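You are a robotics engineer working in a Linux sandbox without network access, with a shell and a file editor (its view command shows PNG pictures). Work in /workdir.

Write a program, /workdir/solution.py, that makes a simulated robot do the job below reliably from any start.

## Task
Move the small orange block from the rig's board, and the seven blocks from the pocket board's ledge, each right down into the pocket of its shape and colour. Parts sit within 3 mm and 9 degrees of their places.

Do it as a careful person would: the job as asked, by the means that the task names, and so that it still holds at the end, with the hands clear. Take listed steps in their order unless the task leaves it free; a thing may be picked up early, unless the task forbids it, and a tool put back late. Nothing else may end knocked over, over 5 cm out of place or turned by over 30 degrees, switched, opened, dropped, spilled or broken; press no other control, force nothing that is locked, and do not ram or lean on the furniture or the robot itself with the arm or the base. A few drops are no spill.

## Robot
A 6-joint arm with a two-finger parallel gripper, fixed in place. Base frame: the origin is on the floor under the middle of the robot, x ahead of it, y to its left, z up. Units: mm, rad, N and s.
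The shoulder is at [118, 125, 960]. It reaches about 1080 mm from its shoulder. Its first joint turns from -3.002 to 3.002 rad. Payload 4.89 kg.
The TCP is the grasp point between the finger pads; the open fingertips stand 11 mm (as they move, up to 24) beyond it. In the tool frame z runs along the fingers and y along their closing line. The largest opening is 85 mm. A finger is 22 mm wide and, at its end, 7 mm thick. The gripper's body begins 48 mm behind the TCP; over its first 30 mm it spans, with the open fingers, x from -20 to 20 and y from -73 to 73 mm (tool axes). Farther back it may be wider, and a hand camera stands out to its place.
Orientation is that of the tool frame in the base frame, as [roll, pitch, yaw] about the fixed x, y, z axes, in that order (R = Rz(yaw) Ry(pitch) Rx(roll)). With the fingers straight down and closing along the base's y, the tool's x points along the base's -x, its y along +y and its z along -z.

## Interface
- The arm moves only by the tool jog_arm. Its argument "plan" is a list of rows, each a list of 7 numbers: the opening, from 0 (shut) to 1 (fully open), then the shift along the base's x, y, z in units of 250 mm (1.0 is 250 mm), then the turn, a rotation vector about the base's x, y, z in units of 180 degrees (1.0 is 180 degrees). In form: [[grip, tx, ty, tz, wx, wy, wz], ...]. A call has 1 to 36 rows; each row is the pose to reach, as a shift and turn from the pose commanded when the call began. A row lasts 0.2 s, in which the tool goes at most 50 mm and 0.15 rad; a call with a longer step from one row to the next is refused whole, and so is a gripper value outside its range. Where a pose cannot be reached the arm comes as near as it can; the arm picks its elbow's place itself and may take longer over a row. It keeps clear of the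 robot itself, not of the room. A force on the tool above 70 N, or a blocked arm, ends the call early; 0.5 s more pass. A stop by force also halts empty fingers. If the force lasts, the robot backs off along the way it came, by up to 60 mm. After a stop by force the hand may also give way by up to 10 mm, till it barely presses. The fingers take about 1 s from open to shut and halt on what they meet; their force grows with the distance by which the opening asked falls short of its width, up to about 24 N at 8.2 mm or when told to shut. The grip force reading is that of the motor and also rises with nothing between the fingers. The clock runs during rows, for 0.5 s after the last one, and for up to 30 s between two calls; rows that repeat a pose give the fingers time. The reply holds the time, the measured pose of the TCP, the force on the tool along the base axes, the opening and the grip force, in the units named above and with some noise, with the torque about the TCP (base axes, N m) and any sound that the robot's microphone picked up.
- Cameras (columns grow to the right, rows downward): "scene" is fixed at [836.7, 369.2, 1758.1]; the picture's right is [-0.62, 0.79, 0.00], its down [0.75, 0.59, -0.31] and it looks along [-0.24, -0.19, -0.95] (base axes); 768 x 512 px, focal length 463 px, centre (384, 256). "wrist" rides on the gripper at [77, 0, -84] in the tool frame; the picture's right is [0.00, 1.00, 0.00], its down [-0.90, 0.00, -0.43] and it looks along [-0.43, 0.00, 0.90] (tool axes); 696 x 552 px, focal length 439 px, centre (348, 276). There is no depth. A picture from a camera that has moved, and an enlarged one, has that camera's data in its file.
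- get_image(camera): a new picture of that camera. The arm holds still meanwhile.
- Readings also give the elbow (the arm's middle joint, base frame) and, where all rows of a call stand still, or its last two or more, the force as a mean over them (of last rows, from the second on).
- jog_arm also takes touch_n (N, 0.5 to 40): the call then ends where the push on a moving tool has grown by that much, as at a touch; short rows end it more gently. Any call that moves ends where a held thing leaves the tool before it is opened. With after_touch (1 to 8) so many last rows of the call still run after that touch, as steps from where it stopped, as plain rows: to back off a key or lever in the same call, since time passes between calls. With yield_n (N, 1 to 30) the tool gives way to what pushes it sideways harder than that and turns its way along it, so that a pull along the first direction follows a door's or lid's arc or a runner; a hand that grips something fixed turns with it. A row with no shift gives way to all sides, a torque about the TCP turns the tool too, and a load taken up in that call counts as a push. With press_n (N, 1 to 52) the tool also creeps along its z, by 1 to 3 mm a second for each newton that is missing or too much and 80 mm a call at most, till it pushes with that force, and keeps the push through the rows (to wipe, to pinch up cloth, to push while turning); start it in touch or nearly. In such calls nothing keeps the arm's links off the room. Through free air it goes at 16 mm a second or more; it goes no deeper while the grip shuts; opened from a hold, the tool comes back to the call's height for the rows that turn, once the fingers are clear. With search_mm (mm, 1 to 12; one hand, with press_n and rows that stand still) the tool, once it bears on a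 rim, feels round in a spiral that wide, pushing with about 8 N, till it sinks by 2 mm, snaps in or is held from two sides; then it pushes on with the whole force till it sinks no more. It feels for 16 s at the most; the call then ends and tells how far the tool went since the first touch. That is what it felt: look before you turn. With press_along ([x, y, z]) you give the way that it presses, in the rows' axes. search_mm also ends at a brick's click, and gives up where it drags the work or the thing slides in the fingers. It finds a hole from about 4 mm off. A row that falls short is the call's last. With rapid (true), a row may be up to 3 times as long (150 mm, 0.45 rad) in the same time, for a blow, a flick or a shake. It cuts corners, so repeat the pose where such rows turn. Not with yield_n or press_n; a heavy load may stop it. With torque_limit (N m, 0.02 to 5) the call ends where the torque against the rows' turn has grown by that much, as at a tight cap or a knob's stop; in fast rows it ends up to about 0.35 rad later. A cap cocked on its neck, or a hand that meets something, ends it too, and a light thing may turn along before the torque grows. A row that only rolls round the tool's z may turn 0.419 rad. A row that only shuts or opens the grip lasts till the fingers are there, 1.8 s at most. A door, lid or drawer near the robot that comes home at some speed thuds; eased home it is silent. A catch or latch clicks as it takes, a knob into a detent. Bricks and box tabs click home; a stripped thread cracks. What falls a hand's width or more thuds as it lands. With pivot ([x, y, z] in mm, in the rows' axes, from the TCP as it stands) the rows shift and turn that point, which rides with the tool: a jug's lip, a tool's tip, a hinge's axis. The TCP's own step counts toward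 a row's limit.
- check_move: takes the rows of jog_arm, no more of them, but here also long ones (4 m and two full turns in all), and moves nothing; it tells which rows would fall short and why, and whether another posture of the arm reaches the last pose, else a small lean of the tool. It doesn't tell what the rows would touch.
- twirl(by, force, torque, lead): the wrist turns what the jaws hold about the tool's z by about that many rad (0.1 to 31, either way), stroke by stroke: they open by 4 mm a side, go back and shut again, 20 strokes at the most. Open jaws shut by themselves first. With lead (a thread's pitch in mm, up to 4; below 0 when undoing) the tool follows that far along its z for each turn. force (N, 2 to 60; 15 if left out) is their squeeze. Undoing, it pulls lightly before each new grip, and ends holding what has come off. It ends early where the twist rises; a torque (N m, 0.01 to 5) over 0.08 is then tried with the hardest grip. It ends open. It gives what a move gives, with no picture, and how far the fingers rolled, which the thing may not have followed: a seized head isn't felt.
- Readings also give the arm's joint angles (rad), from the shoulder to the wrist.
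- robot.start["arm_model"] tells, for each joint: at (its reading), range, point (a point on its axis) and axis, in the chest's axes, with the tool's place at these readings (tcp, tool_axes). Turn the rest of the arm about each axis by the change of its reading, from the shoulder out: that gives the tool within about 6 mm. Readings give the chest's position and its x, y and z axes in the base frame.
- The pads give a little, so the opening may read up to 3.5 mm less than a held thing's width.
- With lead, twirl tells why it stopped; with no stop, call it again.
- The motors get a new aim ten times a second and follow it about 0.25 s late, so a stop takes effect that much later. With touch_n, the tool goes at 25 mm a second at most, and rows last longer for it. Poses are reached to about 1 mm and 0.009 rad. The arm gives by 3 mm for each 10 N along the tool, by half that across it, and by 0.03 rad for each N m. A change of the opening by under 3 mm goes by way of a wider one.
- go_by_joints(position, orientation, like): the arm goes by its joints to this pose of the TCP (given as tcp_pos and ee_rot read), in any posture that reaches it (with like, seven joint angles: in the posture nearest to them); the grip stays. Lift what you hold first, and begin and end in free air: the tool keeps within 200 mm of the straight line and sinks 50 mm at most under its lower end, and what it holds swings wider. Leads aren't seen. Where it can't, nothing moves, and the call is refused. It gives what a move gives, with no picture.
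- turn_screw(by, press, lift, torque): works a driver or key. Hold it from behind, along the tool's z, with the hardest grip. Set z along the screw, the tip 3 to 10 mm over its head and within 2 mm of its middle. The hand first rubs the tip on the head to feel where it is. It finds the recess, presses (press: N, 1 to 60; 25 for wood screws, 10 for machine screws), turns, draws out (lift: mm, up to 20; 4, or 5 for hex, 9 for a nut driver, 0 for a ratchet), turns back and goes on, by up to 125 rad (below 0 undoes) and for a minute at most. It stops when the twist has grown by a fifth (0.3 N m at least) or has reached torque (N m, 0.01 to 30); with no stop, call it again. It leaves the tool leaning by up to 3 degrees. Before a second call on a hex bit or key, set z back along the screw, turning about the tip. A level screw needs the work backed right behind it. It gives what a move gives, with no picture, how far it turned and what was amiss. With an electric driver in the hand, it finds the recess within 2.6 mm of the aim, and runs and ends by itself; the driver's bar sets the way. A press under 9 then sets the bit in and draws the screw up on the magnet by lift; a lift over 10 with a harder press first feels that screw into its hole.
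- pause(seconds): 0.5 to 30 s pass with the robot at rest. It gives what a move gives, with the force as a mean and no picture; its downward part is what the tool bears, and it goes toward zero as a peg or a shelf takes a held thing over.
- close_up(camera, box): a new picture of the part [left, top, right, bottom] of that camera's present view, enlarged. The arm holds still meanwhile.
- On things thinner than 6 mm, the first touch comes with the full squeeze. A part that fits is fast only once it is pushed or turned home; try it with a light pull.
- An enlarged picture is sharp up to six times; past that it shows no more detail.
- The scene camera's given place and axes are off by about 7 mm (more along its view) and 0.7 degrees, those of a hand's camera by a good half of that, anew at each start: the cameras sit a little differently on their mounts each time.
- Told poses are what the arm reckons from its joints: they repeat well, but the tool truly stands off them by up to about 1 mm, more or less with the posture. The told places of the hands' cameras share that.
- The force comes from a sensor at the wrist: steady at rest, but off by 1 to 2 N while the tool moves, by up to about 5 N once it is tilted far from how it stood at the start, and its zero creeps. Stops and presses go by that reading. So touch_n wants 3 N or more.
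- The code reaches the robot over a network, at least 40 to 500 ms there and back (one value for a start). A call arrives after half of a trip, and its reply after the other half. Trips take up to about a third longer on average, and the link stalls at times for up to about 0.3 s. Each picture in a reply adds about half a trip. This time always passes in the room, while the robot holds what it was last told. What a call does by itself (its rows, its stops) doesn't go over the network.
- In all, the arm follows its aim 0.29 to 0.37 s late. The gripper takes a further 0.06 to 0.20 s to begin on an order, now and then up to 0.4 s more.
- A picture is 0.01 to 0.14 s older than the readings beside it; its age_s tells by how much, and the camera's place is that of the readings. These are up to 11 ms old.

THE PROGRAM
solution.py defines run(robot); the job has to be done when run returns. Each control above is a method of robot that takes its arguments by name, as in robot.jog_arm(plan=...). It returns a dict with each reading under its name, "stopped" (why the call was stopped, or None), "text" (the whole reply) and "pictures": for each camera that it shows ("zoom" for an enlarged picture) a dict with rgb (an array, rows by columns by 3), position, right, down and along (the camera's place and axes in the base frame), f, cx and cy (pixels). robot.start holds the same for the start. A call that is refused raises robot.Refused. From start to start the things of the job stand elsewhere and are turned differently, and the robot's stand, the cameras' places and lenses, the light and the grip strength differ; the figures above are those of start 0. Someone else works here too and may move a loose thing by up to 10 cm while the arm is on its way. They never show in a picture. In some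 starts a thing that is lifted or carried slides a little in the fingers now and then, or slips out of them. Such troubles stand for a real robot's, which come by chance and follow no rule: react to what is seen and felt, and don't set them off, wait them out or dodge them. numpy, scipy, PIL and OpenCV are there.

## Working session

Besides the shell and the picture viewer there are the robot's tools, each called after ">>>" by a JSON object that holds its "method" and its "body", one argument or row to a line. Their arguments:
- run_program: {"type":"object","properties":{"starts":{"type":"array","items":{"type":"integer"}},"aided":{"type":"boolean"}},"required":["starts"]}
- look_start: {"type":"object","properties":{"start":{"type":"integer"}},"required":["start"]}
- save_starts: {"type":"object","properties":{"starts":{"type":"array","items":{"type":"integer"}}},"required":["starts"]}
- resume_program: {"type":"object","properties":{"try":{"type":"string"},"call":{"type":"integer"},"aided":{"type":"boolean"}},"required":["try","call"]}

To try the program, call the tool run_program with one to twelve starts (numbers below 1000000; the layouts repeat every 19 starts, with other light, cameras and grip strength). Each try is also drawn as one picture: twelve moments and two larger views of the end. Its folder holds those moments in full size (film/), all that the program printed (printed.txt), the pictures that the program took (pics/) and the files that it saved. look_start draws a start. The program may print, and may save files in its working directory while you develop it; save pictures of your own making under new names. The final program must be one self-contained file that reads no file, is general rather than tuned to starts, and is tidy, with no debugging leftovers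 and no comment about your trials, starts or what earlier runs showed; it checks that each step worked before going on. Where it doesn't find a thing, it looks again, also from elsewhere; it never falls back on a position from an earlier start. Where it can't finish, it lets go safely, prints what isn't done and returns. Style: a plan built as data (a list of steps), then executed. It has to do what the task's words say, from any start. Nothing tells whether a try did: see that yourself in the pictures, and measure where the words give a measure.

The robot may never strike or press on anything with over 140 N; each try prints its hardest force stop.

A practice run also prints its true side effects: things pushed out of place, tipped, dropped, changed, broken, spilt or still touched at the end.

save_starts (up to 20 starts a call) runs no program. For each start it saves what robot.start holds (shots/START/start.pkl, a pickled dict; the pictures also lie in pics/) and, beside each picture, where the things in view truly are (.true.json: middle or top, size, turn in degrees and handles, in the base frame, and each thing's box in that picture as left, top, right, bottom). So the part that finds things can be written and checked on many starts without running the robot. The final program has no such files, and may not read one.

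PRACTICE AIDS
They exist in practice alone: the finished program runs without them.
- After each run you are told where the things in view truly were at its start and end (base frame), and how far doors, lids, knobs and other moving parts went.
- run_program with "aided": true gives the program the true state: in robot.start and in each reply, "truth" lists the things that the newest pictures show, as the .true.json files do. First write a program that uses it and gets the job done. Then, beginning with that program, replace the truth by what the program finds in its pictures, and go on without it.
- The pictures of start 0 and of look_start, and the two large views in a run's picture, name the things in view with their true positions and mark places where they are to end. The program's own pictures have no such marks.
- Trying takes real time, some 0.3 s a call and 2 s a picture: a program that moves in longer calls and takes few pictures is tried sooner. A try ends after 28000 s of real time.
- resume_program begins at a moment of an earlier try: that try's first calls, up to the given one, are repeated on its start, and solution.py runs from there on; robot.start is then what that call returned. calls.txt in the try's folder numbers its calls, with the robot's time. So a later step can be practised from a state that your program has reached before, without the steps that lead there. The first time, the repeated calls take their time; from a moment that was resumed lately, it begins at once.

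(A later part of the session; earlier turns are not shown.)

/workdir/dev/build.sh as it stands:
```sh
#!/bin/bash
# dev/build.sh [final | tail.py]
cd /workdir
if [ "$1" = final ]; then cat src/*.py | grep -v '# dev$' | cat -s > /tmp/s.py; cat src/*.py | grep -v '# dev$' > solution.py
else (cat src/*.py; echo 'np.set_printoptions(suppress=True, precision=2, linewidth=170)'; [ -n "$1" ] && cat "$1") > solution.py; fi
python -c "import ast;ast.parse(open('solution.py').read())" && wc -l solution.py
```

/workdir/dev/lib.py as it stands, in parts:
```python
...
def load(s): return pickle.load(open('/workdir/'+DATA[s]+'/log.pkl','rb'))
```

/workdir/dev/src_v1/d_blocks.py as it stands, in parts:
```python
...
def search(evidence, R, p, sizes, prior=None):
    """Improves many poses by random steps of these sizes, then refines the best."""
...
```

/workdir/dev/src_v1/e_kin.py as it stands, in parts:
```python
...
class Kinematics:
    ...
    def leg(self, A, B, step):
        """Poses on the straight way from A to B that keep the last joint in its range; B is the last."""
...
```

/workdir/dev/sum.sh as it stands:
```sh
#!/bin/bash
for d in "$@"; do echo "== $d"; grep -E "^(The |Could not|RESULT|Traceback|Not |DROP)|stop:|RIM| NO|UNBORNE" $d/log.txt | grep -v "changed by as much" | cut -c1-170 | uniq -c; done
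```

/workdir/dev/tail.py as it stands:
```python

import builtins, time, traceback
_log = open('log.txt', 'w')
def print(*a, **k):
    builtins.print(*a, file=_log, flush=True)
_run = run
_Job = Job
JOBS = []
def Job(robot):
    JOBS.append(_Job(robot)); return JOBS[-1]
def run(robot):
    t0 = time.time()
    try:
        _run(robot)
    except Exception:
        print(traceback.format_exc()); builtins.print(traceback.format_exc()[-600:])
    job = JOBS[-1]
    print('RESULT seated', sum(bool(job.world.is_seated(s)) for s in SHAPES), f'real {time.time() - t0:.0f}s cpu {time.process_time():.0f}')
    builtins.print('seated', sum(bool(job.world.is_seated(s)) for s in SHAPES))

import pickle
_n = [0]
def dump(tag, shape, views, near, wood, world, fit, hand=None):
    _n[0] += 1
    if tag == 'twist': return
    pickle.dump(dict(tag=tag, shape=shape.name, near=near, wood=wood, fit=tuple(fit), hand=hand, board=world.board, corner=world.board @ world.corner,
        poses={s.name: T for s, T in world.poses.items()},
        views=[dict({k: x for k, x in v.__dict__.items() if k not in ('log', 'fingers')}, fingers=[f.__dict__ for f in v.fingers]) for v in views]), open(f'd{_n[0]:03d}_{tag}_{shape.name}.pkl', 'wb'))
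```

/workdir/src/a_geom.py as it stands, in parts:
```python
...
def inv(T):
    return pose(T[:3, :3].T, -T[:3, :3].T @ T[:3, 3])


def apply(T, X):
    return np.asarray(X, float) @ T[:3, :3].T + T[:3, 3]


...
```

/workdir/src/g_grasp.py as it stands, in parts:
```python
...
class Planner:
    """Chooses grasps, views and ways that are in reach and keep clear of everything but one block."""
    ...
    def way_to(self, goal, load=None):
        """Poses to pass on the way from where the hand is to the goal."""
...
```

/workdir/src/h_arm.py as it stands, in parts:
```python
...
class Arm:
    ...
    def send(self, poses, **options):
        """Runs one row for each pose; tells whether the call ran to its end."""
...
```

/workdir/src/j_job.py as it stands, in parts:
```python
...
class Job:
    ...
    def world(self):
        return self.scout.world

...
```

>>> {"method": "run_program", "body": {
  "starts": [3,4,6,7,12,14,15,19]
}}

```text
start 3: the program ran to its end; ended at 358 s after 245 calls; force stops 0; side effects: none; picture: runs/011_start3/film.png
truly, at the start (base frame, mm): small orange block middle [729.0, 650.0, 833.0], turned -177.0 degrees; green six-sided block middle [346.0, 571.0, 773.0], turned -22.0 degrees; blue round block middle [391.0, 485.0, 773.0], turned 39.0 degrees; red oblong block middle [530.0, 399.0, 773.0], turned -11.0 degrees; yellow diamond block middle [592.0, 473.0, 779.0], turned 12.0 degrees; purple five-sided block middle [473.0, 385.0, 773.0], turned -128.0 degrees; white tapered block middle [614.0, 417.0, 779.0], turned 95.0 degrees; pink half-round block middle [522.0, 271.0, 773.0], turned -55.0 degrees; red reject tray middle [570.0, 624.0, 774.0], turned -45.0 degrees; green pass tray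 middle [515.0, 678.0, 774.0], turned -45.0 degrees
truly, at the end (base frame, mm): small orange block middle [673.0, 529.0, 777.0], turned 135.0 degrees; green six-sided block middle [675.0, 453.0, 777.0], turned -30.0 degrees; blue round block middle [752.0, 450.0, 777.0], turned 13.0 degrees; red oblong block middle [596.0, 532.0, 777.0], turned 9.0 degrees; yellow diamond block middle [712.0, 490.0, 777.0], turned -75.0 degrees; purple five-sided block middle [715.0, 414.0, 777.0], turned 45.0 degrees; white tapered block middle [634.0, 569.0, 777.0], turned 135.0 degrees; pink half-round block middle [636.0, 493.0, 777.0], turned -106.0 degrees; red reject tray middle [570.0, 624.0, 774.0], turned -45.0 degrees; flat digital scale tare button middle [855.0, 297.0, 779.0], slid to -0.0 (shut 0.0, open 2.0); green pass tray middle [515.0, 678.0, 774.0], turned -45.0 degrees; flat digital scale middle [877.0, 396.0, 769.0], turned -45.0 degrees
truly, parts that move: flat digital scale tare button slides from 0 (shut) to 2 (open) mm: -0 at the start, -0 to -0 on the way, -0 at the end
seated 8

start 4: the program ran to its end; ended at 379 s after 248 calls; force stops 0; side effects: none; picture: runs/011_start4/film.png
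truly, at the start (base frame, mm): small orange block middle [726.0, 462.0, 833.0], turned -51.0 degrees; green six-sided block middle [405.0, 279.0, 773.0], turned -154.0 degrees; blue round block middle [453.0, 369.0, 779.0], turned -60.0 degrees; red oblong block middle [605.0, 248.0, 779.0], turned 45.0 degrees; yellow diamond block middle [561.0, 166.0, 773.0], turned -93.0 degrees; purple five-sided block middle [529.0, 210.0, 773.0], turned -110.0 degrees; white tapered block middle [590.0, 102.0, 773.0], turned -135.0 degrees; pink half-round block middle [531.0, 104.0, 773.0], turned 14.0 degrees; flat digital scale tare button middle [855.0, 84.0, 779.0], slid to -0.0 (shut 0.0, open 2.0); brass hex nut middle [933.0, -14.0, 785.0], turned -43.0 degrees; M8 thread gauge middle [933.0, -14.0, 777.0], turned -43.0 degrees
truly, at the end (base frame, mm): small orange block middle [673.0, 318.0, 777.0], turned -45.0 degrees; green six-sided block middle [676.0, 241.0, 777.0], turned -150.0 degrees; blue round block middle [752.0, 238.0, 777.0], turned -86.0 degrees; red oblong block middle [597.0, 320.0, 777.0], turned 9.0 degrees; yellow diamond block middle [713.0, 277.0, 777.0], turned -74.0 degrees; purple five-sided block middle [715.0, 201.0, 777.0], turned 44.0 degrees; white tapered block middle [634.0, 357.0, 777.0], turned 136.0 degrees; pink half-round block middle [636.0, 281.0, 777.0], turned -106.0 degrees; red reject tray middle [570.0, 412.0, 774.0], turned -45.0 degrees; flat digital scale tare button middle [855.0, 84.0, 779.0], slid to -0.0 (shut 0.0, open 2.0); green pass tray middle [515.0, 466.0, 774.0], turned -45.0 degrees; flat digital scale middle [877.0, 184.0, 769.0], turned -45.0 degrees
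truly, parts that move: flat digital scale tare button slides from 0 (shut) to 2 (open) mm: -0 at the start, -0 to -0 on the way, -0 at the end
seated 8

start 6: the program ran to its end; ended at 409 s after 249 calls; force stops 0; side effects: none; picture: runs/011_start6/film.png
truly, at the start (base frame, mm): small orange block middle [701.0, 513.0, 833.0], turned -20.0 degrees; green six-sided block middle [399.0, 355.0, 773.0], turned 112.0 degrees; blue round block middle [424.0, 288.0, 773.0], turned -118.0 degrees; red oblong block middle [482.0, 412.0, 779.0], turned 117.0 degrees; yellow diamond block middle [592.0, 289.0, 779.0], turned 58.0 degrees; purple five-sided block middle [645.0, 278.0, 779.0], turned 135.0 degrees; white tapered block middle [587.0, 203.0, 773.0], turned -128.0 degrees; pink half-round block middle [503.0, 190.0, 773.0], turned -18.0 degrees; flat digital scale tare button middle [855.0, 155.0, 779.0], slid to -0.0 (shut 0.0, open 2.0); red reject tray middle [570.0, 482.0, 774.0], turned -45.0 degrees; flat digital scale middle [877.0, 255.0, 769.0], turned -45.0 degrees
truly, at the end (base frame, mm): small orange block middle [673.0, 388.0, 777.0], turned -45.0 degrees; green six-sided block middle [676.0, 312.0, 777.0], turned 90.0 degrees; blue round block middle [752.0, 309.0, 777.0], turned -129.0 degrees; red oblong block middle [597.0, 391.0, 777.0], turned -170.0 degrees; yellow diamond block middle [713.0, 349.0, 777.0], turned 105.0 degrees; purple five-sided block middle [715.0, 273.0, 777.0], turned 45.0 degrees; white tapered block middle [634.0, 427.0, 777.0], turned 136.0 degrees; pink half-round block middle [636.0, 351.0, 777.0], turned -106.0 degrees; red reject tray middle [570.0, 482.0, 774.0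], turned -45.0 degrees; flat digital scale tare button middle [855.0, 155.0, 779.0], slid to -0.0 (shut 0.0, open 2.0); green pass tray middle [515.0, 537.0, 774.0], turned -45.0 degrees; flat digital scale middle [877.0, 255.0, 769.0], turned -45.0 degrees
truly, parts that move: flat digital scale tare button slides from 0 (shut) to 2 (open) mm: -0 at the start, -0 to -0 on the way, -0 at the end
seated 8

start 7: the program ran to its end; ended at 384 s after 248 calls; force stops 0; side effects: none; picture: runs/011_start7/film.png
truly, at the start (base frame, mm): small orange block middle [684.0, 539.0, 833.0], turned -16.0 degrees; green six-sided block middle [356.0, 363.0, 773.0], turned 16.0 degrees; blue round block middle [469.0, 417.0, 779.0], turned -114.0 degrees; red oblong block middle [462.0, 315.0, 773.0], turned -64.0 degrees; yellow diamond block middle [549.0, 271.0, 773.0], turned -172.0 degrees; purple five-sided block middle [582.0, 345.0, 779.0], turned -57.0 degrees; white tapered block middle [517.0, 207.0, 773.0], turned 23.0 degrees; pink half-round block middle [607.0, 143.0, 773.0], turned 39.0 degrees; red reject tray middle [570.0, 482.0, 774.0], turned -45.0 degrees; green pass tray middle [515.0, 537.0, 774.0], turned -45.0 degrees; hex nut middle [535.0, 683.0, 823.0], turned -32.0 degrees; small washer middle [559.0, 679.0, 821.0], turned -44.0 degrees; short hex bolt middle [585.0, 680.0, 826.0], turned 149.0 degrees; long hex bolt middle [537.0, 700.0, 825.0], turned 52.0 degrees; short hex bolt middle [572.0, 696.0, 826.0], turned 150.0 degrees; short hex bolt middle [587.0, 702.0, 826.0], turned -115.0 degrees
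truly, at the end (base frame, mm): small orange block middle [672.0, 388.0, 777.0], turned -45.0 degrees; green six-sided block middle [676.0, 311.0, 777.0], turned -30.0 degrees; blue round block middle [752.0, 308.0, 777.0], turned -131.0 degrees; red oblong block middle [597.0, 390.0, 777.0], turned 10.0 degrees; yellow diamond block middle [713.0, 348.0, 777.0], turned 105.0 degrees; purple five-sided block middle [715.0, 272.0, 777.0], turned 45.0 degrees; white tapered block middle [634.0, 427.0, 777.0], turned 134.0 degrees; pink half-round block middle [636.0, 351.0, 777.0], turned -105.0 degrees; red reject tray middle [570.0, 482.0, 774.0], turned -45.0 degrees; green pass tray middle [515.0, 537.0, 774.0], turned -45.0 degrees; flat digital scale middle [877.0, 255.0, 769.0], turned -45.0 degrees
truly, parts that move: flat digital scale tare button slides from 0 (shut) to 2 (open) mm: -0 at the start, -0 to -0 on the way, -0 at the end
seated 8

start 12: the program ran to its end; ended at 365 s after 241 calls; force stops 0; side effects: none; picture: runs/011_start12/film.png
truly, at the start (base frame, mm): small orange block middle [778.0, 495.0, 833.0], turned -65.0 degrees; green six-sided block middle [468.0, 539.0, 773.0], turned 34.0 degrees; blue round block middle [491.0, 289.0, 773.0], turned -151.0 degrees; red oblong block middle [580.0, 404.0, 779.0], turned -168.0 degrees; yellow diamond block middle [507.0, 363.0, 773.0], turned -178.0 degrees; purple five-sided block middle [653.0, 241.0, 773.0], turned 109.0 degrees; white tapered block middle [695.0, 261.0, 779.0], turned 143.0 degrees; pink half-round block middle [637.0, 170.0, 773.0], turned 56.0 degrees
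truly, at the end (base frame, mm): small orange block middle [744.0, 388.0, 777.0], turned -45.0 degrees; green six-sided block middle [746.0, 311.0, 777.0], turned 30.0 degrees; blue round block middle [823.0, 308.0, 777.0], turned -155.0 degrees; red oblong block middle [668.0, 390.0, 777.0], turned -171.0 degrees; yellow diamond block middle [784.0, 348.0, 777.0], turned 104.0 degrees; purple five-sided block middle [785.0, 272.0, 777.0], turned 45.0 degrees; white tapered block middle [704.0, 428.0, 777.0], turned 135.0 degrees; pink half-round block middle [707.0, 351.0, 777.0], turned -106.0 degrees; red reject tray middle [641.0, 482.0, 774.0], turned -45.0 degrees; flat digital scale tare button middle [926.0, 155.0, 779.0], slid to -0.0 (shut 0.0, open 2.0); green pass tray middle [586.0, 537.0, 774.0], turned -45.0 degrees; flat digital scale middle [948.0, 255.0, 769.0], turned -45.0 degrees
truly, parts that move: flat digital scale tare button slides from 0 (shut) to 2 (open) mm: -0 at the start, -0 to -0 on the way, -0 at the end
seated 8

start 14: the program ran to its end; ended at 342 s after 239 calls; force stops 0; side effects: none; picture: runs/011_start14/film.png
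truly, at the start (base frame, mm): small orange block middle [734.0, 490.0, 833.0], turned 46.0 degrees; green six-sided block middle [364.0, 466.0, 773.0], turned 88.0 degrees; blue round block middle [572.0, 356.0, 779.0], turned -69.0 degrees; red oblong block middle [412.0, 300.0, 773.0], turned -90.0 degrees; yellow diamond block middle [485.0, 338.0, 773.0], turned -53.0 degrees; purple five-sided block middle [537.0, 255.0, 773.0], turned -46.0 degrees; white tapered block middle [613.0, 167.0, 773.0], turned -169.0 degrees; pink half-round block middle [685.0, 121.0, 773.0], turned 35.0 degrees; red reject tray middle [570.0, 482.0, 774.0], turned -45.0 degrees; green pass tray middle [515.0, 537.0, 774.0], turned -45.0 degrees
truly, at the end (base frame, mm): small orange block middle [673.0, 388.0, 777.0], turned 46.0 degrees; green six-sided block middle [676.0, 311.0, 777.0], turned 90.0 degrees; blue round block middle [752.0, 308.0, 777.0], turned -78.0 degrees; red oblong block middle [597.0, 391.0, 777.0], turned -169.0 degrees; yellow diamond block middle [712.0, 348.0, 777.0], turned -76.0 degrees; purple five-sided block middle [715.0, 272.0, 777.0], turned 45.0 degrees; white tapered block middle [633.0, 427.0, 777.0], turned 135.0 degrees; pink half-round block middle [637.0, 351.0, 777.0], turned -106.0 degrees; red reject tray middle [570.0, 482.0, 774.0], turned -45.0 degrees; flat digital scale tare button middle [855.0, 155.0, 779.0], slid to -0.0 (shut 0.0, open 2.0); green pass tray middle [515.0, 537.0, 774.0], turned -45.0 degrees; flat digital scale middle [877.0, 255.0, 769.0], turned -45.0 degrees
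truly, parts that move: flat digital scale tare button slides from 0 (shut) to 2 (open) mm: -0 at the start, -0 to -0 on the way, -0 at the end
seated 8

start 15: the program ran to its end; ended at 358 s after 240 calls; force stops 0; side effects: none; picture: runs/011_start15/film.png
truly, at the start (base frame, mm): small orange block middle [607.0, 692.0, 833.0], turned -65.0 degrees; green six-sided block middle [317.0, 448.0, 773.0], turned 72.0 degrees; blue round block middle [405.0, 568.0, 779.0], turned -54.0 degrees; red oblong block middle [344.0, 500.0, 773.0], turned -54.0 degrees; yellow diamond block middle [416.0, 460.0, 773.0], turned -28.0 degrees; purple five-sided block middle [471.0, 396.0, 773.0], turned -45.0 degrees; white tapered block middle [508.0, 329.0, 773.0], turned -155.0 degrees; pink half-round block middle [704.0, 279.0, 773.0], turned -117.0 degrees; red reject tray middle [499.0, 624.0, 774.0], turned -45.0 degrees; green pass tray middle [445.0, 678.0, 774.0], turned -45.0 degrees
truly, at the end (base frame, mm): small orange block middle [603.0, 529.0, 777.0], turned -45.0 degrees; green six-sided block middle [605.0, 453.0, 777.0], turned 30.0 degrees; blue round block middle [681.0, 449.0, 777.0], turned -82.0 degrees; red oblong block middle [526.0, 532.0, 777.0], turned 10.0 degrees; yellow diamond block middle [643.0, 489.0, 777.0], turned -75.0 degrees; purple five-sided block middle [645.0, 414.0, 777.0], turned 45.0 degrees; white tapered block middle [563.0, 568.0, 777.0], turned 135.0 degrees; pink half-round block middle [566.0, 492.0, 777.0], turned -105.0 degrees; red reject tray middle [499.0, 624.0, 774.0], turned -45.0 degrees; flat digital scale tare button middle [784.0, 296.0, 779.0], slid to -0.0 (shut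 0.0, open 2.0); green pass tray middle [445.0, 678.0, 774.0], turned -45.0 degrees; flat digital scale middle [806.0, 396.0, 769.0], turned -45.0 degrees
truly, parts that move: flat digital scale tare button slides from 0 (shut) to 2 (open) mm: -0 at the start, -0 to -0 on the way, -0 at the end
seated 8

start 19: the program ran to its end; ended at 430 s after 243 calls; force stops 0; side effects: none; picture: runs/011_start19/film.png
truly, at the start (base frame, mm): small orange block middle [826.0, 498.0, 833.0], turned -122.0 degrees; green six-sided block middle [389.0, 392.0, 773.0], turned 143.0 degrees; blue round block middle [469.0, 423.0, 773.0], turned 96.0 degrees; red oblong block middle [542.0, 365.0, 773.0], turned -147.0 degrees; yellow diamond block middle [530.0, 264.0, 773.0], turned -145.0 degrees; purple five-sided block middle [655.0, 200.0, 773.0], turned 158.0 degrees; white tapered block middle [743.0, 238.0, 779.0], turned 41.0 degrees; pink half-round block middle [561.0, 191.0, 773.0], turned 173.0 degrees; red reject tray middle [640.0, 483.0, 774.0], turned -45.0 degrees; green pass tray middle [586.0, 537.0, 774.0], turned -45.0 degrees; hex nut middle [626.0, 657.0, 823.0], turned -32.0 degrees; undersize washer middle [382.0, 634.0, 765.0], turned -45.0 degrees; small washer middle [649.0, 653.0, 821.0], turned -44.0 degrees; long hex bolt middle [627.0, 675.0, 825.0], turned 52.0 degrees; short hex bolt middle [675.0, 654.0, 826.0], turned 149.0 degrees; short hex bolt middle [663.0, 670.0, 826.0], turned 149.0 degrees
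truly, at the end (base frame, mm): small orange block middle [744.0, 388.0, 777.0], turned -134.0 degrees; green six-sided block middle [746.0, 311.0, 777.0], turned 150.0 degrees; blue round block middle [823.0, 309.0, 777.0], turned 67.0 degrees; red oblong block middle [667.0, 391.0, 777.0], turned -169.0 degrees; yellow diamond block middle [783.0, 349.0, 777.0], turned -75.0 degrees; purple five-sided block middle [785.0, 273.0, 777.0], turned 46.0 degrees; white tapered block middle [705.0, 427.0, 777.0], turned 135.0 degrees; pink half-round block middle [707.0, 351.0, 777.0], turned -104.0 degrees; red reject tray middle [640.0, 483.0, 774.0], turned -45.0 degrees; flat digital scale tare button middle [926.0, 155.0, 779.0], slid to -0.0 (shut 0.0, open 2.0); green pass tray middle [586.0, 537.0, 774.0], turned -45.0 degrees; flat digital scale middle [947.0, 255.0, 769.0], turned -45.0 degrees
truly, parts that move: flat digital scale tare button slides from 0 (shut) to 2 (open) mm: -0 at the start, -0 to -0 on the way, -0 at the end
seated 8
```

```bash
cd /workdir; cp -r src dev/src_v2; dev/sum.sh runs/011_*; cat runs/011_*/log.txt | grep -E "sight (slid|grip)" | awk '{gsub(/[\[\]]/," "); if ($6>1.5||$6<-1.5|| $NF<0.75) print}' | head -40; grep -h "seat " runs/011_*/log.txt | grep score | awk '{gsub(/[\[\]]/," "); print $4, $NF, $(NF-2), $2}' | sort -n | sed -n '1,3p;$p'; grep -h "   move" runs/011_*/log.txt | awk '$7>25'
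```

```text
== runs/011_start12
      1 RESULT seated 8 real 436s cpu 28
== runs/011_start14
      1       down off [ 0.05 -0.12  0.  ] end [-0.23 -0.06 10.17] [-0.5, -0.9, -0.5] RIM
      1 RESULT seated 8 real 415s cpu 27
== runs/011_start15
      1 RESULT seated 8 real 449s cpu 28
== runs/011_start19
      1 RESULT seated 8 real 501s cpu 28
== runs/011_start3
      1 RESULT seated 8 real 428s cpu 28
== runs/011_start4
      1    fit white [ 113.6 -123.1    9.9] tilt 27 score -0.13 share 0.16 NO UNBORNE
      1    fit white [135.8 -26.9  13.2] tilt 41 score 0.21 share 0.34 NO UNBORNE
      1    fit white [170.8 -41.3  36. ] tilt 66 score 0.92 share 0.25 NO UNBORNE
      1    fit white [100.9 -89.2 -15. ] tilt 85 score -0.02 share 0.47 NO UNBORNE
      1 RESULT seated 8 real 455s cpu 31
== runs/011_start6
      1       down off [0.36 0.09 0.  ] end [0.55 0.13 9.82] [-1.2, -0.6, 2.8] RIM
      1 RESULT seated 8 real 493s cpu 29
== runs/011_start7
      1    fit white [  -6.9 -255.6  -13.1] tilt 10 score 0.06 share 0.09 NO UNBORNE
      1    fit white [  -9.1 -259.1   -7.6] tilt 16 score 0.08 share 0.06 NO UNBORNE
      1 RESULT seated 8 real 473s cpu 29
      sight slid red  -0.1 -0.   2.  -0.1  0.6  0.6  score 0.68 share 0.87
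      sight slid white  -0.  -0.   2.5 -0.1 -0.   0.2  score 0.51 share 0.89
      sight slid orange   0.   0.   2.7  0.1  0.3 -0.4  score 1.15 share 0.91
      sight slid yellow  -0.1 -0.1  2.4 -0.  -0.2 -0.5  score 0.73 share 0.93
      sight slid purple  0.  0.4 1.7 0.4 1.5 0.6  score 1.07 share 0.96
      sight slid green   0.1  0.   8.   0.  -0.2  0.2  score 1.21 share 0.89
      sight slid blue   0.  -0.   2.6  0.  -0.7  0.1  score 1.17 share 0.85
      sight grip orange  -0.2  0.1 -0.1  0.1  0.2  0.3  score 1.11 share 0.72
      sight slid orange   0.   0.1 -0.   0.2 -0.  -0.2  score 1.27 share 0.74
      sight slid red  -0.   0.1  2.7  0.  -0.6 -0.3  score 0.56 share 0.92
      sight slid purple   0.1  0.2  5.4 -0.   1.1  0.7  score 1.08 share 0.78
      sight grip orange  -0.4  0.1 -0.1  0.1  0.5  0.3  score 0.84 share 0.73
      sight slid pink   0.   0.2  4.2  0.  -0.1  0.2  score 0.87 share 0.94
      sight slid pink   0.   0.1  4.5  0.  -0.3 -0.2  score 0.77 share 0.93
      sight slid blue   0.  -0.1  1.9  0.  -0.3  0.   score 1.22 share 0.92
      sight slid purple  0.  0.2 1.6 0.1 1.1 0.1  score 1.24 share 0.93
-1.15 0.99 1.03 red
-1.07 0.96 0.96 purple
-0.99 0.83 1.08 red
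0.94 0.92 1.05 orange
```

```bash
cd /workdir && grep -B10 -A7 RIM runs/011_start14/log.txt runs/011_start6/log.txt -h | cut -c1-200; grep -h "down off" runs/011_*/log.txt | sed 's/.*end//' | tr -d '[],' | awk '{print sqrt($1*$1+$2*$2), $3, $6}' | sort -n | awk 'NR%6==0'
```

```text
   fit red [-151.1 -221.3   -1.6] tilt 1 score 1.36 share 0.92  
   move red w 14.0 cost 6 13 pitch 1 -> 0 open 32 24 t=154
      sight pre red [ 0.3 -0.3  0.2 -0.4 -1.  -0.1] score 1.06 share 0.97
      grip 13.9 14.0 35.5 [-0.2, 0.0, 0.5] [-0.6  -0.12 -0.43]
      sight grip red [ 0.1 -0.4  0.1 -0.4  0.6  0.6] score 0.88 share 0.76
      sight slid red [-0.1 -0.   2.  -0.1  0.6  0.6] score 0.68 share 0.87
      sight twist red [-0.9  0.   3.1  0.   0.7  0.5] score 0.76 share 0.88
      sight slid red [-0.1 -0.   0.2  0.   0.3 -0.1] score 0.70 share 0.92
      sight twist red [-0.9  0.   1.1  0.1  0.2 -0.2] score 0.77 share 0.93
      stop: stopped in row 9: the force on the tool changed by as much as was asked; the commanded pose now lies on the row's line, as far along as the tool got 13.9 None
      down off [ 0.05 -0.12  0.  ] end [-0.23 -0.06 10.17] [-0.5, -0.9, -0.5] RIM
      sight slid red [-0.1 -0.2  0.   0.   0.1 -0.1] score 0.72 share 0.92
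      sight twist red [-0.8 -0.1  0.8  0.1 -0.2 -0.1] score 0.77 share 0.96
      down off [-0.1   0.06  0.  ] end [-0.08 -0.18  0.69] [-2.0, -1.2, 9.9] 
      seat red [0.16 0.22 0.01] score 0.98 share 0.97
Done: seat the red block.
   fit yellow [-125.9 -142.4   -2.4] tilt 1 score 1.38 share 0.97  
   move yellow w 19.4 cost 6 11 pitch -0 -> 0 open 37 29 t=191
--
   fit white [  41.5 -165.7   -2.8] tilt 1 score 0.98 share 0.95  
   move white w 18.0 cost 6 13 pitch -1 -> 0 open 36 28 t=309
      sight pre white [ 0.1 -0.1 -0.1 -0.2 -0.4  0.1] score 0.88 share 0.93
      grip 18.1 18.0 24.9 [-0.1, 0.5, 0.6] [-0.21 -0.24 -0.4 ]
      sight grip white [-0.   0.   0.  -0.2 -0.6  0.7] score 0.38 share 0.88
      sight slid white [0.  0.  0.4 0.  0.  0.1] score 0.62 share 0.88
      sight twist white [ 0.2  0.   0.2 -0.   0.   0.1] score 0.62 share 0.87
      sight slid white [ 0.   0.1  0.  -0.   0.   0.3] score 0.60 share 0.87
      sight twist white [ 0.2  0.1 -0.2 -0.1  0.1  0.3] score 0.59 share 0.87
      stop: stopped in row 10: the force on the tool changed by as much as was asked; the commanded pose now lies on the row's line, as far along as the tool got 18.1 None
      down off [0.36 0.09 0.  ] end [0.55 0.13 9.82] [-1.2, -0.6, 2.8] RIM
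      sight slid white [ 0.   0.  -0.1 -0.  -0.1  0. ] score 0.61 share 0.87
      sight twist white [-0.1 -0.   0.2 -0.   0.   0.8] score 0.60 share 0.88
      down off [ 0.23 -0.02  0.  ] end [ 0.55 -0.25 -1.14] [-1.2, -0.3, 4.7] 
      seat white [0.05 0.09 0.01] score 0.50 share 0.98
Done: seat the white block.
   fit pink [  -9.1 -234.2   -2.8] tilt 1 score 1.45 share 0.89  
   move pink w 20.0 cost 6 12 pitch -1 -> 0 open 38 30 t=356
0.18868 -0.47 6.0
0.213776 -0.14 3.7
0.261725 -0.29 7.0
0.317805 -0.58 7.0
0.35609 -0.2 6.8
0.419762 -0.65 7.2
0.478017 -0.23 4.6
0.564358 0.16 4.8
0.622896 -1.07 4.8
0.802808 -0.56 4.7
0.987927 0.25 7.4
```

```bash
cd /workdir && cat > dev/moved.py <<'EOF'
import pickle,glob,sys,json,re,numpy as np
for run in sys.argv[1:]:
    s=int(re.search(r'start(\d+)',run)[1])%19
    tr={t['name']:t for f in ('scene','wrist') for t in json.load(open(f'/workdir/shots/{s}/pics/000_{f}.true.json'))['things']}
    out=[]; seen=set()
    for f in sorted(glob.glob(run+'/d*_pre_*.pkl')):
        d=pickle.load(open(f,'rb'))
        if d['shape'] in seen: continue
        seen.add(d['shape'])
        t=[t for n,t in tr.items() if d['shape'] in n and 'block' in n]
        if t:
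            e=np.linalg.norm(d['near'][:2,3]-t[0]['centre'][:2])
            if e>2.5: out.append((d['shape'],round(e,1)))
    print(run,out)
EOF
python dev/moved.py runs/010_* runs/011_*; grep -B3 -A8 "NO" runs/011_start7/log.txt | cut -c1-120 | head -30
```

```text
runs/010_start10 []
runs/010_start11 []
runs/010_start16 []
runs/010_start17 []
runs/010_start2 []
runs/010_start9 []
runs/011_start12 []
runs/011_start14 []
runs/011_start15 []
runs/011_start19 [('purple', np.float64(2.6)), ('white', np.float64(2.6))]
runs/011_start3 []
runs/011_start4 []
runs/011_start6 []
runs/011_start7 []
   rig 0.8225736618041992 [-64.    89.88  44.  ] [-64.    89.88  44.  ]
Done: find the rig.
   fit yellow [ -33.1 -143.1   -3.2] tilt 2 score 1.32 share 0.88  
   fit white [  -6.9 -255.6  -13.1] tilt 10 score 0.06 share 0.09 NO UNBORNE
   fit white [  -9.8 -211.9   -2.7] tilt 1 score 1.09 share 0.89  
Done: find the white block.
   fit orange [-127.7  140.5   57.4] tilt 0 score 1.35 share 0.95  
   move orange w 22.0 cost 6 10 pitch 0 -> 0 open 40 32 t=58
      sight pre orange [-0.2 -0.1 -0.  -0.  -0.1 -0.1] score 1.39 share 0.94
      grip 22.0 22.0 19.3 [0.3, 0.4, 0.6] [-0.25  0.03  0.67]
      sight grip orange [-0.2 -0.   0.  -0.  -0.7  0.2] score 1.45 share 0.79
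      sight slid orange [-0.1 -0.  -0.2  0.   1.4 -0. ] score 1.32 share 0.78
--
      down off [-0.16 -0.3   0.  ] end [ 0.03 -0.18 -0.17] [-1.5, -0.3, 6.5] 
      seat purple [ 0.13 -0.78  0.02] score 0.98 share 0.98
Done: seat the purple block.
   fit white [  -9.1 -259.1   -7.6] tilt 16 score 0.08 share 0.06 NO UNBORNE
   fit white [ -10. -212.   -3.] tilt 1 score 1.09 share 0.89  
   move white w 18.0 cost 6 12 pitch -1 -> 0 open 36 28 t=293
      sight pre white [-0.1  0.1 -0.1 -0.2 -0.4 -0.1] score 0.85 share 0.91
      grip 18.1 18.0 18.3 [0.1, -0.2, 0.3] [-0.65  0.15 -0.5 ]
      sight grip white [-0.1  0.1 -0.1 -0.  -0.3 -0.2] score 0.32 share 0.86
      sight slid white [ 0.1  0.1  0.1 -0.   0.  -0. ] score 0.78 share 0.91
      sight twist white [-0.3  0.   0.4 -0.   3.3  0. ] score 0.81 share 0.95
      sight slid white [ 0.1  0.1 -0.1 -0.   0.1 -0.1] score 0.73 share 0.89
```

```bash
cd /workdir
cat dev/tail.py > dev/tail_drop.py; cat >> dev/tail_drop.py <<'EOF'

_go = Planner.go
_state = dict(rng=None, done=set())
def go(self, goal, load=None):
    arm = self.arm
    if _state['rng'] is None:
        _state['rng'] = np.random.default_rng(int(arm.robot.start['pictures']['wrist']['rgb'].sum()))
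    rng = _state['rng']
    if load is not None and self.shape not in _state['done']:
        _state['done'].add(self.shape)
        if rng.random() < 0.55:
            path, a = [], arm.aim
            for b in self.way_to(goal, load):
                path += arm.kinematics.leg(a, b, 12.0); a = b
            k = int(rng.uniform(0.15, 1.0) * len(path))
            path = path[:k + 1]
            for i in range(0, len(path) - 1, 30): arm.send(path[:-1][i:i + 30])
            keep, held = arm.opening, arm.holding
            arm.holding, arm.opening = None, held + 6
            arm.send(path[-1:] * 2)
            arm.opening = keep
            print('DROP', self.shape.name, apply(inv(self.world.board), (arm.T @ load)[:3, 3]).round())
            arm.holding = held
            arm.send([path[min(k, len(path) - 1)]] * 2)
    _go(self, goal, load)
Planner.go = go
EOF
dev/build.sh dev/tail_drop.py
```

```text
1632 solution.py
```

>>> {"method": "run_program", "body": {
  "starts": [1,2,3,4,6,7],
  "aided": true
}}

```text
start 1: the program ran to its end; ended at 462 s after 283 calls; force stops 0; side effects: none; picture: runs/012_start1/film.png
truly, at the start (base frame, mm): small orange block middle [674.0, 526.0, 833.0], turned 15.0 degrees; green six-sided block middle [355.0, 420.0, 773.0], turned 115.0 degrees; blue round block middle [391.0, 374.0, 773.0], turned 54.0 degrees; red oblong block middle [426.0, 409.0, 773.0], turned 178.0 degrees; yellow diamond block middle [430.0, 316.0, 773.0], turned 65.0 degrees; purple five-sided block middle [570.0, 339.0, 779.0], turned -70.0 degrees; white tapered block middle [539.0, 231.0, 773.0], turned 135.0 degrees; pink half-round block middle [495.0, 186.0, 773.0], turned -158.0 degrees; red reject tray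 middle [534.0, 518.0, 774.0], turned -45.0 degrees; green pass tray middle [480.0, 572.0, 774.0], turned -45.0 degrees; undersize washer middle [276.0, 670.0, 765.0], turned -45.0 degrees; large washer middle [304.0, 700.0, 765.0], turned -45.0 degrees; blue goods tray middle [261.0, 714.0, 771.0], turned -45.0 degrees; hex nut middle [508.0, 709.0, 823.0], turned -32.0 degrees
truly, at the end (base frame, mm): small orange block middle [638.0, 423.0, 777.0], turned 45.0 degrees; green six-sided block middle [641.0, 346.0, 777.0], turned 90.0 degrees; blue round block middle [717.0, 344.0, 777.0], turned 38.0 degrees; red oblong block middle [561.0, 426.0, 777.0], turned -171.0 degrees; yellow diamond block middle [677.0, 384.0, 777.0], turned 105.0 degrees; purple five-sided block middle [679.0, 308.0, 777.0], turned 46.0 degrees; white tapered block middle [598.0, 463.0, 777.0], turned 135.0 degrees; pink half-round block middle [601.0, 386.0, 777.0], turned -104.0 degrees; red reject tray middle [534.0, 518.0, 774.0], turned -45.0 degrees; flat digital scale tare button middle [819.0, 191.0, 779.0], slid to -0.0 (shut 0.0, open 2.0); green pass tray middle [480.0, 572.0, 774.0], turned -45.0 degrees; flat digital scale middle [841.0, 290.0, 769.0], turned -45.0 degrees
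truly, parts that move: flat digital scale tare button slides from 0 (shut) to 2 (open) mm: -0 at the start, -0 to -0 on the way, -0 at the end
seated 8

start 2: the program ran to its end; ended at 936 s after 642 calls; force stops 0; side effects: none; picture: runs/012_start2/film.png
truly, at the start (base frame, mm): small orange block middle [672.0, 578.0, 833.0], turned 51.0 degrees; green six-sided block middle [265.0, 428.0, 773.0], turned -118.0 degrees; blue round block middle [413.0, 503.0, 779.0], turned -57.0 degrees; red oblong block middle [468.0, 397.0, 777.0], turned 5.0 degrees; yellow diamond block middle [411.0, 362.0, 773.0], turned -92.0 degrees; purple five-sided block middle [500.0, 358.0, 773.0], turned 18.0 degrees; white tapered block middle [550.0, 274.0, 773.0], turned -160.0 degrees; pink half-round block middle [615.0, 258.0, 776.0], turned -112.0 degrees; flat digital scale tare button middle [784.0, 226.0, 779.0], slid to -0.0 (shut 0.0, open 2.0); brass hex nut middle [863.0, 127.0, 785.0], turned -43.0 degrees; M8 thread gauge middle [863.0, 127.0, 777.0], turned -43.0 degrees; flat digital scale middle [806.0, 325.0, 769.0], turned -45.0 degrees; M6 thread gauge middle [919.0, 71.0, 777.0], turned -46.0 degrees
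truly, at the end (base frame, mm): small orange block middle [603.0, 459.0, 777.0], turned 135.0 degrees; green six-sided block middle [605.0, 382.0, 777.0], turned 90.0 degrees; blue round block middle [682.0, 379.0, 777.0], turned -72.0 degrees; red oblong block middle [526.0, 461.0, 777.0], turned 9.0 degrees; yellow diamond block middle [642.0, 419.0, 777.0], turned -76.0 degrees; purple five-sided block middle [645.0, 343.0, 777.0], turned -134.0 degrees; white tapered block middle [563.0, 498.0, 777.0], turned -46.0 degrees; pink half-round block middle [565.0, 422.0, 777.0], turned -105.0 degrees; red reject tray middle [499.0, 553.0, 774.0], turned -45.0 degrees; flat digital scale tare button middle [784.0, 226.0, 779.0], slid to -0.0 (shut 0.0, open 2.0); green pass tray middle [445.0, 607.0, 774.0], turned -45.0 degrees; flat digital scale middle [806.0, 325.0, 769.0], turned -45.0 degrees
truly, parts that move: flat digital scale tare button slides from 0 (shut) to 2 (open) mm: -0 at the start, -0 to -0 on the way, -0 at the end
seated 8

start 3: the program ran to its end; ended at 1551 s after 1076 calls; force stops 0; side effects: none; picture: runs/012_start3/film.png
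truly, at the start (base frame, mm): small orange block middle [729.0, 650.0, 833.0], turned -177.0 degrees; green six-sided block middle [346.0, 571.0, 773.0], turned -22.0 degrees; blue round block middle [391.0, 485.0, 773.0], turned 39.0 degrees; red oblong block middle [530.0, 399.0, 773.0], turned -11.0 degrees; yellow diamond block middle [592.0, 473.0, 779.0], turned 12.0 degrees; purple five-sided block middle [473.0, 385.0, 773.0], turned -128.0 degrees; white tapered block middle [614.0, 417.0, 779.0], turned 95.0 degrees; pink half-round block middle [522.0, 271.0, 773.0], turned -55.0 degrees; red reject tray middle [570.0, 624.0, 774.0], turned -45.0 degrees; green pass tray middle [515.0, 678.0, 774.0], turned -45.0 degrees
truly, at the end (base frame, mm): small orange block middle [685.0, 483.0, 787.0], turned -173.0 degrees; green six-sided block middle [675.0, 453.0, 777.0], turned -30.0 degrees; blue round block middle [752.0, 450.0, 777.0], turned -179.0 degrees; red oblong block middle [596.0, 532.0, 777.0], turned 11.0 degrees; yellow diamond block middle [525.0, 398.0, 773.0], turned 1.0 degrees; purple five-sided block middle [715.0, 414.0, 777.0], turned 44.0 degrees; white tapered block middle [634.0, 569.0, 777.0], turned -44.0 degrees; pink half-round block middle [636.0, 493.0, 777.0], turned -106.0 degrees; red reject tray middle [570.0, 624.0, 774.0], turned -45.0 degrees; flat digital scale tare button middle [855.0, 297.0, 779.0], slid to -0.0 (shut 0.0, open 2.0); green pass tray middle [515.0, 678.0, 774.0], turned -45.0 degrees; flat digital scale middle [877.0, 396.0, 769.0], turned -45.0 degrees
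truly, parts that move: flat digital scale tare button slides from 0 (shut) to 2 (open) mm: -0 at the start, -0 to -0 on the way, -0 at the end
seated 6

start 4: the program ran to its end; ended at 667 s after 439 calls; force stops 0; side effects: none; picture: runs/012_start4/film.png
truly, at the start (base frame, mm): small orange block middle [726.0, 462.0, 833.0], turned -51.0 degrees; green six-sided block middle [405.0, 279.0, 773.0], turned -154.0 degrees; blue round block middle [453.0, 369.0, 779.0], turned -60.0 degrees; red oblong block middle [605.0, 248.0, 779.0], turned 45.0 degrees; yellow diamond block middle [561.0, 166.0, 773.0], turned -93.0 degrees; purple five-sided block middle [529.0, 210.0, 773.0], turned -110.0 degrees; white tapered block middle [590.0, 102.0, 773.0], turned -135.0 degrees; pink half-round block middle [531.0, 104.0, 773.0], turned 14.0 degrees; flat digital scale tare button middle [855.0, 84.0, 779.0], slid to -0.0 (shut 0.0, open 2.0); brass hex nut middle [933.0, -14.0, 785.0], turned -43.0 degrees; M8 thread gauge middle [933.0, -14.0, 777.0], turned -43.0 degrees
truly, at the end (base frame, mm): small orange block middle [673.0, 317.0, 777.0], turned -45.0 degrees; green six-sided block middle [676.0, 241.0, 777.0], turned -150.0 degrees; blue round block middle [752.0, 238.0, 777.0], turned -85.0 degrees; red oblong block middle [597.0, 320.0, 777.0], turned -169.0 degrees; yellow diamond block middle [713.0, 278.0, 777.0], turned -75.0 degrees; purple five-sided block middle [715.0, 202.0, 777.0], turned 44.0 degrees; white tapered block middle [634.0, 357.0, 777.0], turned 136.0 degrees; pink half-round block middle [636.0, 280.0, 777.0], turned -104.0 degrees; red reject tray middle [570.0, 412.0, 774.0], turned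 -45.0 degrees; flat digital scale tare button middle [855.0, 84.0, 779.0], slid to -0.0 (shut 0.0, open 2.0); green pass tray middle [515.0, 466.0, 774.0], turned -45.0 degrees; flat digital scale middle [877.0, 184.0, 769.0], turned -45.0 degrees
truly, parts that move: flat digital scale tare button slides from 0 (shut) to 2 (open) mm: -0 at the start, -0 to -0 on the way, -0 at the end
seated 8

start 6: the program ran to its end; ended at 837 s after 518 calls; force stops 0; side effects: none; picture: runs/012_start6/film.png
truly, at the start (base frame, mm): small orange block middle [701.0, 513.0, 833.0], turned -20.0 degrees; green six-sided block middle [399.0, 355.0, 773.0], turned 112.0 degrees; blue round block middle [424.0, 288.0, 773.0], turned -118.0 degrees; red oblong block middle [482.0, 412.0, 779.0], turned 117.0 degrees; yellow diamond block middle [592.0, 289.0, 779.0], turned 58.0 degrees; purple five-sided block middle [645.0, 278.0, 779.0], turned 135.0 degrees; white tapered block middle [587.0, 203.0, 773.0], turned -128.0 degrees; pink half-round block middle [503.0, 190.0, 773.0], turned -18.0 degrees; flat digital scale tare button middle [855.0, 155.0, 779.0], slid to -0.0 (shut 0.0, open 2.0); red reject tray middle [570.0, 482.0, 774.0], turned -45.0 degrees; flat digital scale middle [877.0, 255.0, 769.0], turned -45.0 degrees
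truly, at the end (base frame, mm): small orange block middle [673.0, 387.0, 777.0], turned -45.0 degrees; green six-sided block middle [676.0, 311.0, 777.0], turned 90.0 degrees; blue round block middle [752.0, 309.0, 777.0], turned -130.0 degrees; red oblong block middle [597.0, 390.0, 777.0], turned -169.0 degrees; yellow diamond block middle [712.0, 348.0, 777.0], turned 105.0 degrees; purple five-sided block middle [715.0, 272.0, 777.0], turned -135.0 degrees; white tapered block middle [634.0, 428.0, 777.0], turned 135.0 degrees; pink half-round block middle [636.0, 351.0, 777.0], turned 75.0 degrees; red reject tray middle [570.0, 482.0, 774.0], turned -45.0 degrees; flat digital scale tare button middle [855.0, 155.0, 779.0], slid to -0.0 (shut 0.0, open 2.0); green pass tray middle [515.0, 537.0, 774.0], turned -45.0 degrees; flat digital scale middle [877.0, 255.0, 769.0], turned -45.0 degrees
truly, parts that move: flat digital scale tare button slides from 0 (shut) to 2 (open) mm: -0 at the start, -0 to -0 on the way, -0 at the end
seated 8

start 7: the program ran to its end; ended at 760 s after 506 calls; force stops 0; side effects: none; picture: runs/012_start7/film.png
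truly, at the start (base frame, mm): small orange block middle [684.0, 539.0, 833.0], turned -16.0 degrees; green six-sided block middle [356.0, 363.0, 773.0], turned 16.0 degrees; blue round block middle [469.0, 417.0, 779.0], turned -114.0 degrees; red oblong block middle [462.0, 315.0, 773.0], turned -64.0 degrees; yellow diamond block middle [549.0, 271.0, 773.0], turned -172.0 degrees; purple five-sided block middle [582.0, 345.0, 779.0], turned -57.0 degrees; white tapered block middle [517.0, 207.0, 773.0], turned 23.0 degrees; pink half-round block middle [607.0, 143.0, 773.0], turned 39.0 degrees; red reject tray middle [570.0, 482.0, 774.0], turned -45.0 degrees; green pass tray middle [515.0, 537.0, 774.0], turned -45.0 degrees; hex nut middle [535.0, 683.0, 823.0], turned -32.0 degrees; small washer middle [559.0, 679.0, 821.0], turned -44.0 degrees; short hex bolt middle [585.0, 680.0, 826.0], turned 149.0 degrees; long hex bolt middle [537.0, 700.0, 825.0], turned 52.0 degrees; short hex bolt middle [572.0, 696.0, 826.0], turned 150.0 degrees; short hex bolt middle [587.0, 702.0, 826.0], turned -115.0 degrees
truly, at the end (base frame, mm): small orange block middle [673.0, 388.0, 777.0], turned -45.0 degrees; green six-sided block middle [676.0, 311.0, 777.0], turned -90.0 degrees; blue round block middle [753.0, 309.0, 777.0], turned -107.0 degrees; red oblong block middle [597.0, 390.0, 777.0], turned 10.0 degrees; yellow diamond block middle [713.0, 348.0, 777.0], turned 105.0 degrees; purple five-sided block middle [715.0, 272.0, 777.0], turned 45.0 degrees; white tapered block middle [634.0, 427.0, 777.0], turned 135.0 degrees; pink half-round block middle [636.0, 351.0, 777.0], turned -106.0 degrees; red reject tray middle [570.0, 482.0, 774.0],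 turned -45.0 degrees; green pass tray middle [515.0, 537.0, 774.0], turned -45.0 degrees; flat digital scale middle [877.0, 255.0, 769.0], turned -45.0 degrees
truly, parts that move: flat digital scale tare button slides from 0 (shut) to 2 (open) mm: -0 at the start, -0 to -0 on the way, -0 at the end
seated 8
```

```bash
cd /workdir; dev/sum.sh runs/012_* | grep -v "left the fingers" | cut -c1-140
```

```text
== runs/012_start1
      1 DROP red [-118.  -71.   38.]
      1 DROP pink [   4. -128.   37.]
      1 RESULT seated 8 real 542s cpu 29
== runs/012_start2
      1 DROP orange [-29.  26.  52.]
      5 The orange block: it is not between the fingers as planned.
      1 Could not seat the orange block: it did not go in.
      1 DROP green [-10. -55.  40.]
      1 Could not seat the green block: it is awkward to grip, so it waits till the others are out of the way.
      1 DROP blue [39. 10. 41.]
      1 DROP yellow [ -72. -136.   35.]
      1 DROP purple [ 58. -47.  42.]
      1 Could not seat the purple block: it is awkward to grip, so it waits till the others are out of the way.
      1 DROP white [-37. -27.  41.]
      1 Could not seat the white block: it is awkward to grip, so it waits till the others are out of the way.
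      1 Could not seat the pink block: it is awkward to grip, so it waits till the others are out of the way.
      3 The orange block: it is not between the fingers as planned.
      1 The orange block: it can't be made out between the fingers.
      1 RESULT seated 8 real 1120s cpu 68
== runs/012_start3
      1 DROP orange [-28.  26.  62.]
      5 The orange block: it is not between the fingers as planned.
      1 Could not seat the orange block: it did not go in.
      1 DROP blue [ 21. -26.  60.]
      1    fit blue [ 26.7 -26.2  -0.5] tilt 5 score -0.12 share 0.35 NO 
      1 Could not seat the blue block: it is awkward to grip, so it waits till the others are out of the way.
      1 Could not seat the yellow block: it is awkward to grip, so it waits till the others are out of the way.
      1       down off [ 0.29 -0.29  0.  ] end [0.21 0.39 9.86] [0.1, 0.7, 1.3] RIM
      1 DROP white [-76.  17.  41.]
      1 Could not seat the white block: it is awkward to grip, so it waits till the others are out of the way.
      6 The orange block: it is no longer where it was.
      1 Could not seat the orange block: it did not go in.
      1 Could not seat the yellow block: it did not go in.
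      6 The orange block: it is no longer where it was.
      1 Could not seat the orange block: it did not go in.
      1 Could not seat the yellow block: it did not go in.
      6 The orange block: it is no longer where it was.
      1 Could not seat the orange block: it did not go in.
      1 Could not seat the yellow block: it did not go in.
      1 Not in their pockets: orange, yellow.
      1 RESULT seated 6 real 1744s cpu 130
== runs/012_start4
      1    fit white [ 112.5 -121.8    3.1] tilt 24 score -0.15 share 0.15 NO 
      1    fit white [170.7  -2.5 -27.9] tilt 71 score 0.29 share 0.00 NO UNBORNE
      1    fit white [173.5 -37.6  30.5] tilt 66 score 0.96 share 0.35 NO UNBORNE
      1    fit white [100.6 -88.2 -14.5] tilt 77 score 0.03 share 0.29 NO UNBORNE
      1 DROP orange [-68. 112.  93.]
      1 DROP blue [-144.  -63.   40.]
      1 DROP red [-74. -34.  41.]
      1    fit red [-84.8 -24.9  -6.5] tilt 24 score -0.28 share 0.70 NO UNBORNE
      1 DROP yellow [29. 26. 42.]
      1 Could not seat the yellow block: it is awkward to grip, so it waits till the others are out of the way.
      1 DROP pink [  -5. -114.   38.]
      1 Could not seat the pink block: it is awkward to grip, so it waits till the others are out of the way.
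      1 RESULT seated 8 real 776s cpu 45
== runs/012_start6
      1 DROP orange [-66.  85.  94.]
      1 DROP red [-84. -27.  42.]
      1 Could not seat the red block: it is awkward to grip, so it waits till the others are out of the way.
      1 DROP yellow [  6. -38.  42.]
      1 DROP purple [ 56. -49.  40.]
      1 Could not seat the purple block: it is awkward to grip, so it waits till the others are out of the way.
      1 DROP white [-84.  26.  42.]
      1 Could not seat the white block: it is awkward to grip, so it waits till the others are out of the way.
      1 DROP pink [-21. -95.  39.]
      1 Could not seat the pink block: it is awkward to grip, so it waits till the others are out of the way.
      1 RESULT seated 8 real 984s cpu 51
== runs/012_start7
      1    fit white [  -8.5 -255.3   -8.7] tilt 10 score 0.05 share 0.09 NO UNBORNE
      1 DROP orange [-59.  61.  93.]
      1 DROP green [-122. -135.   57.]
      1 Could not seat the green block: it is awkward to grip, so it waits till the others are out of the way.
      1 DROP blue [-97. -55.  59.]
      1    fit blue [-98.9 -41.1  -2. ] tilt 67 score -0.70 share 0.47 NO 
      1 Could not seat the blue block: it is awkward to grip, so it waits till the others are out of the way.
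      1 DROP red [-94. -61.  42.]
      1 Could not seat the red block: it is awkward to grip, so it waits till the others are out of the way.
      1 DROP purple [-21. -56.  40.]
      1    fit purple [-24.1 -36.2  -3.5] tilt 38 score -0.74 share 0.36 NO UNBORNE
      1 Could not seat the purple block: it is awkward to grip, so it waits till the others are out of the way.
      1    fit white [  -7.8 -255.7   -7.9] tilt 13 score 0.08 share 0.08 NO UNBORNE
      1 DROP white [ -28. -155.   35.]
      1       down off [0.08 0.75 0.  ] end [ 0.39 -0.03  9.61] [0.6, -1.2, -0.2] RIM
      1 RESULT seated 8 real 855s cpu 54
```

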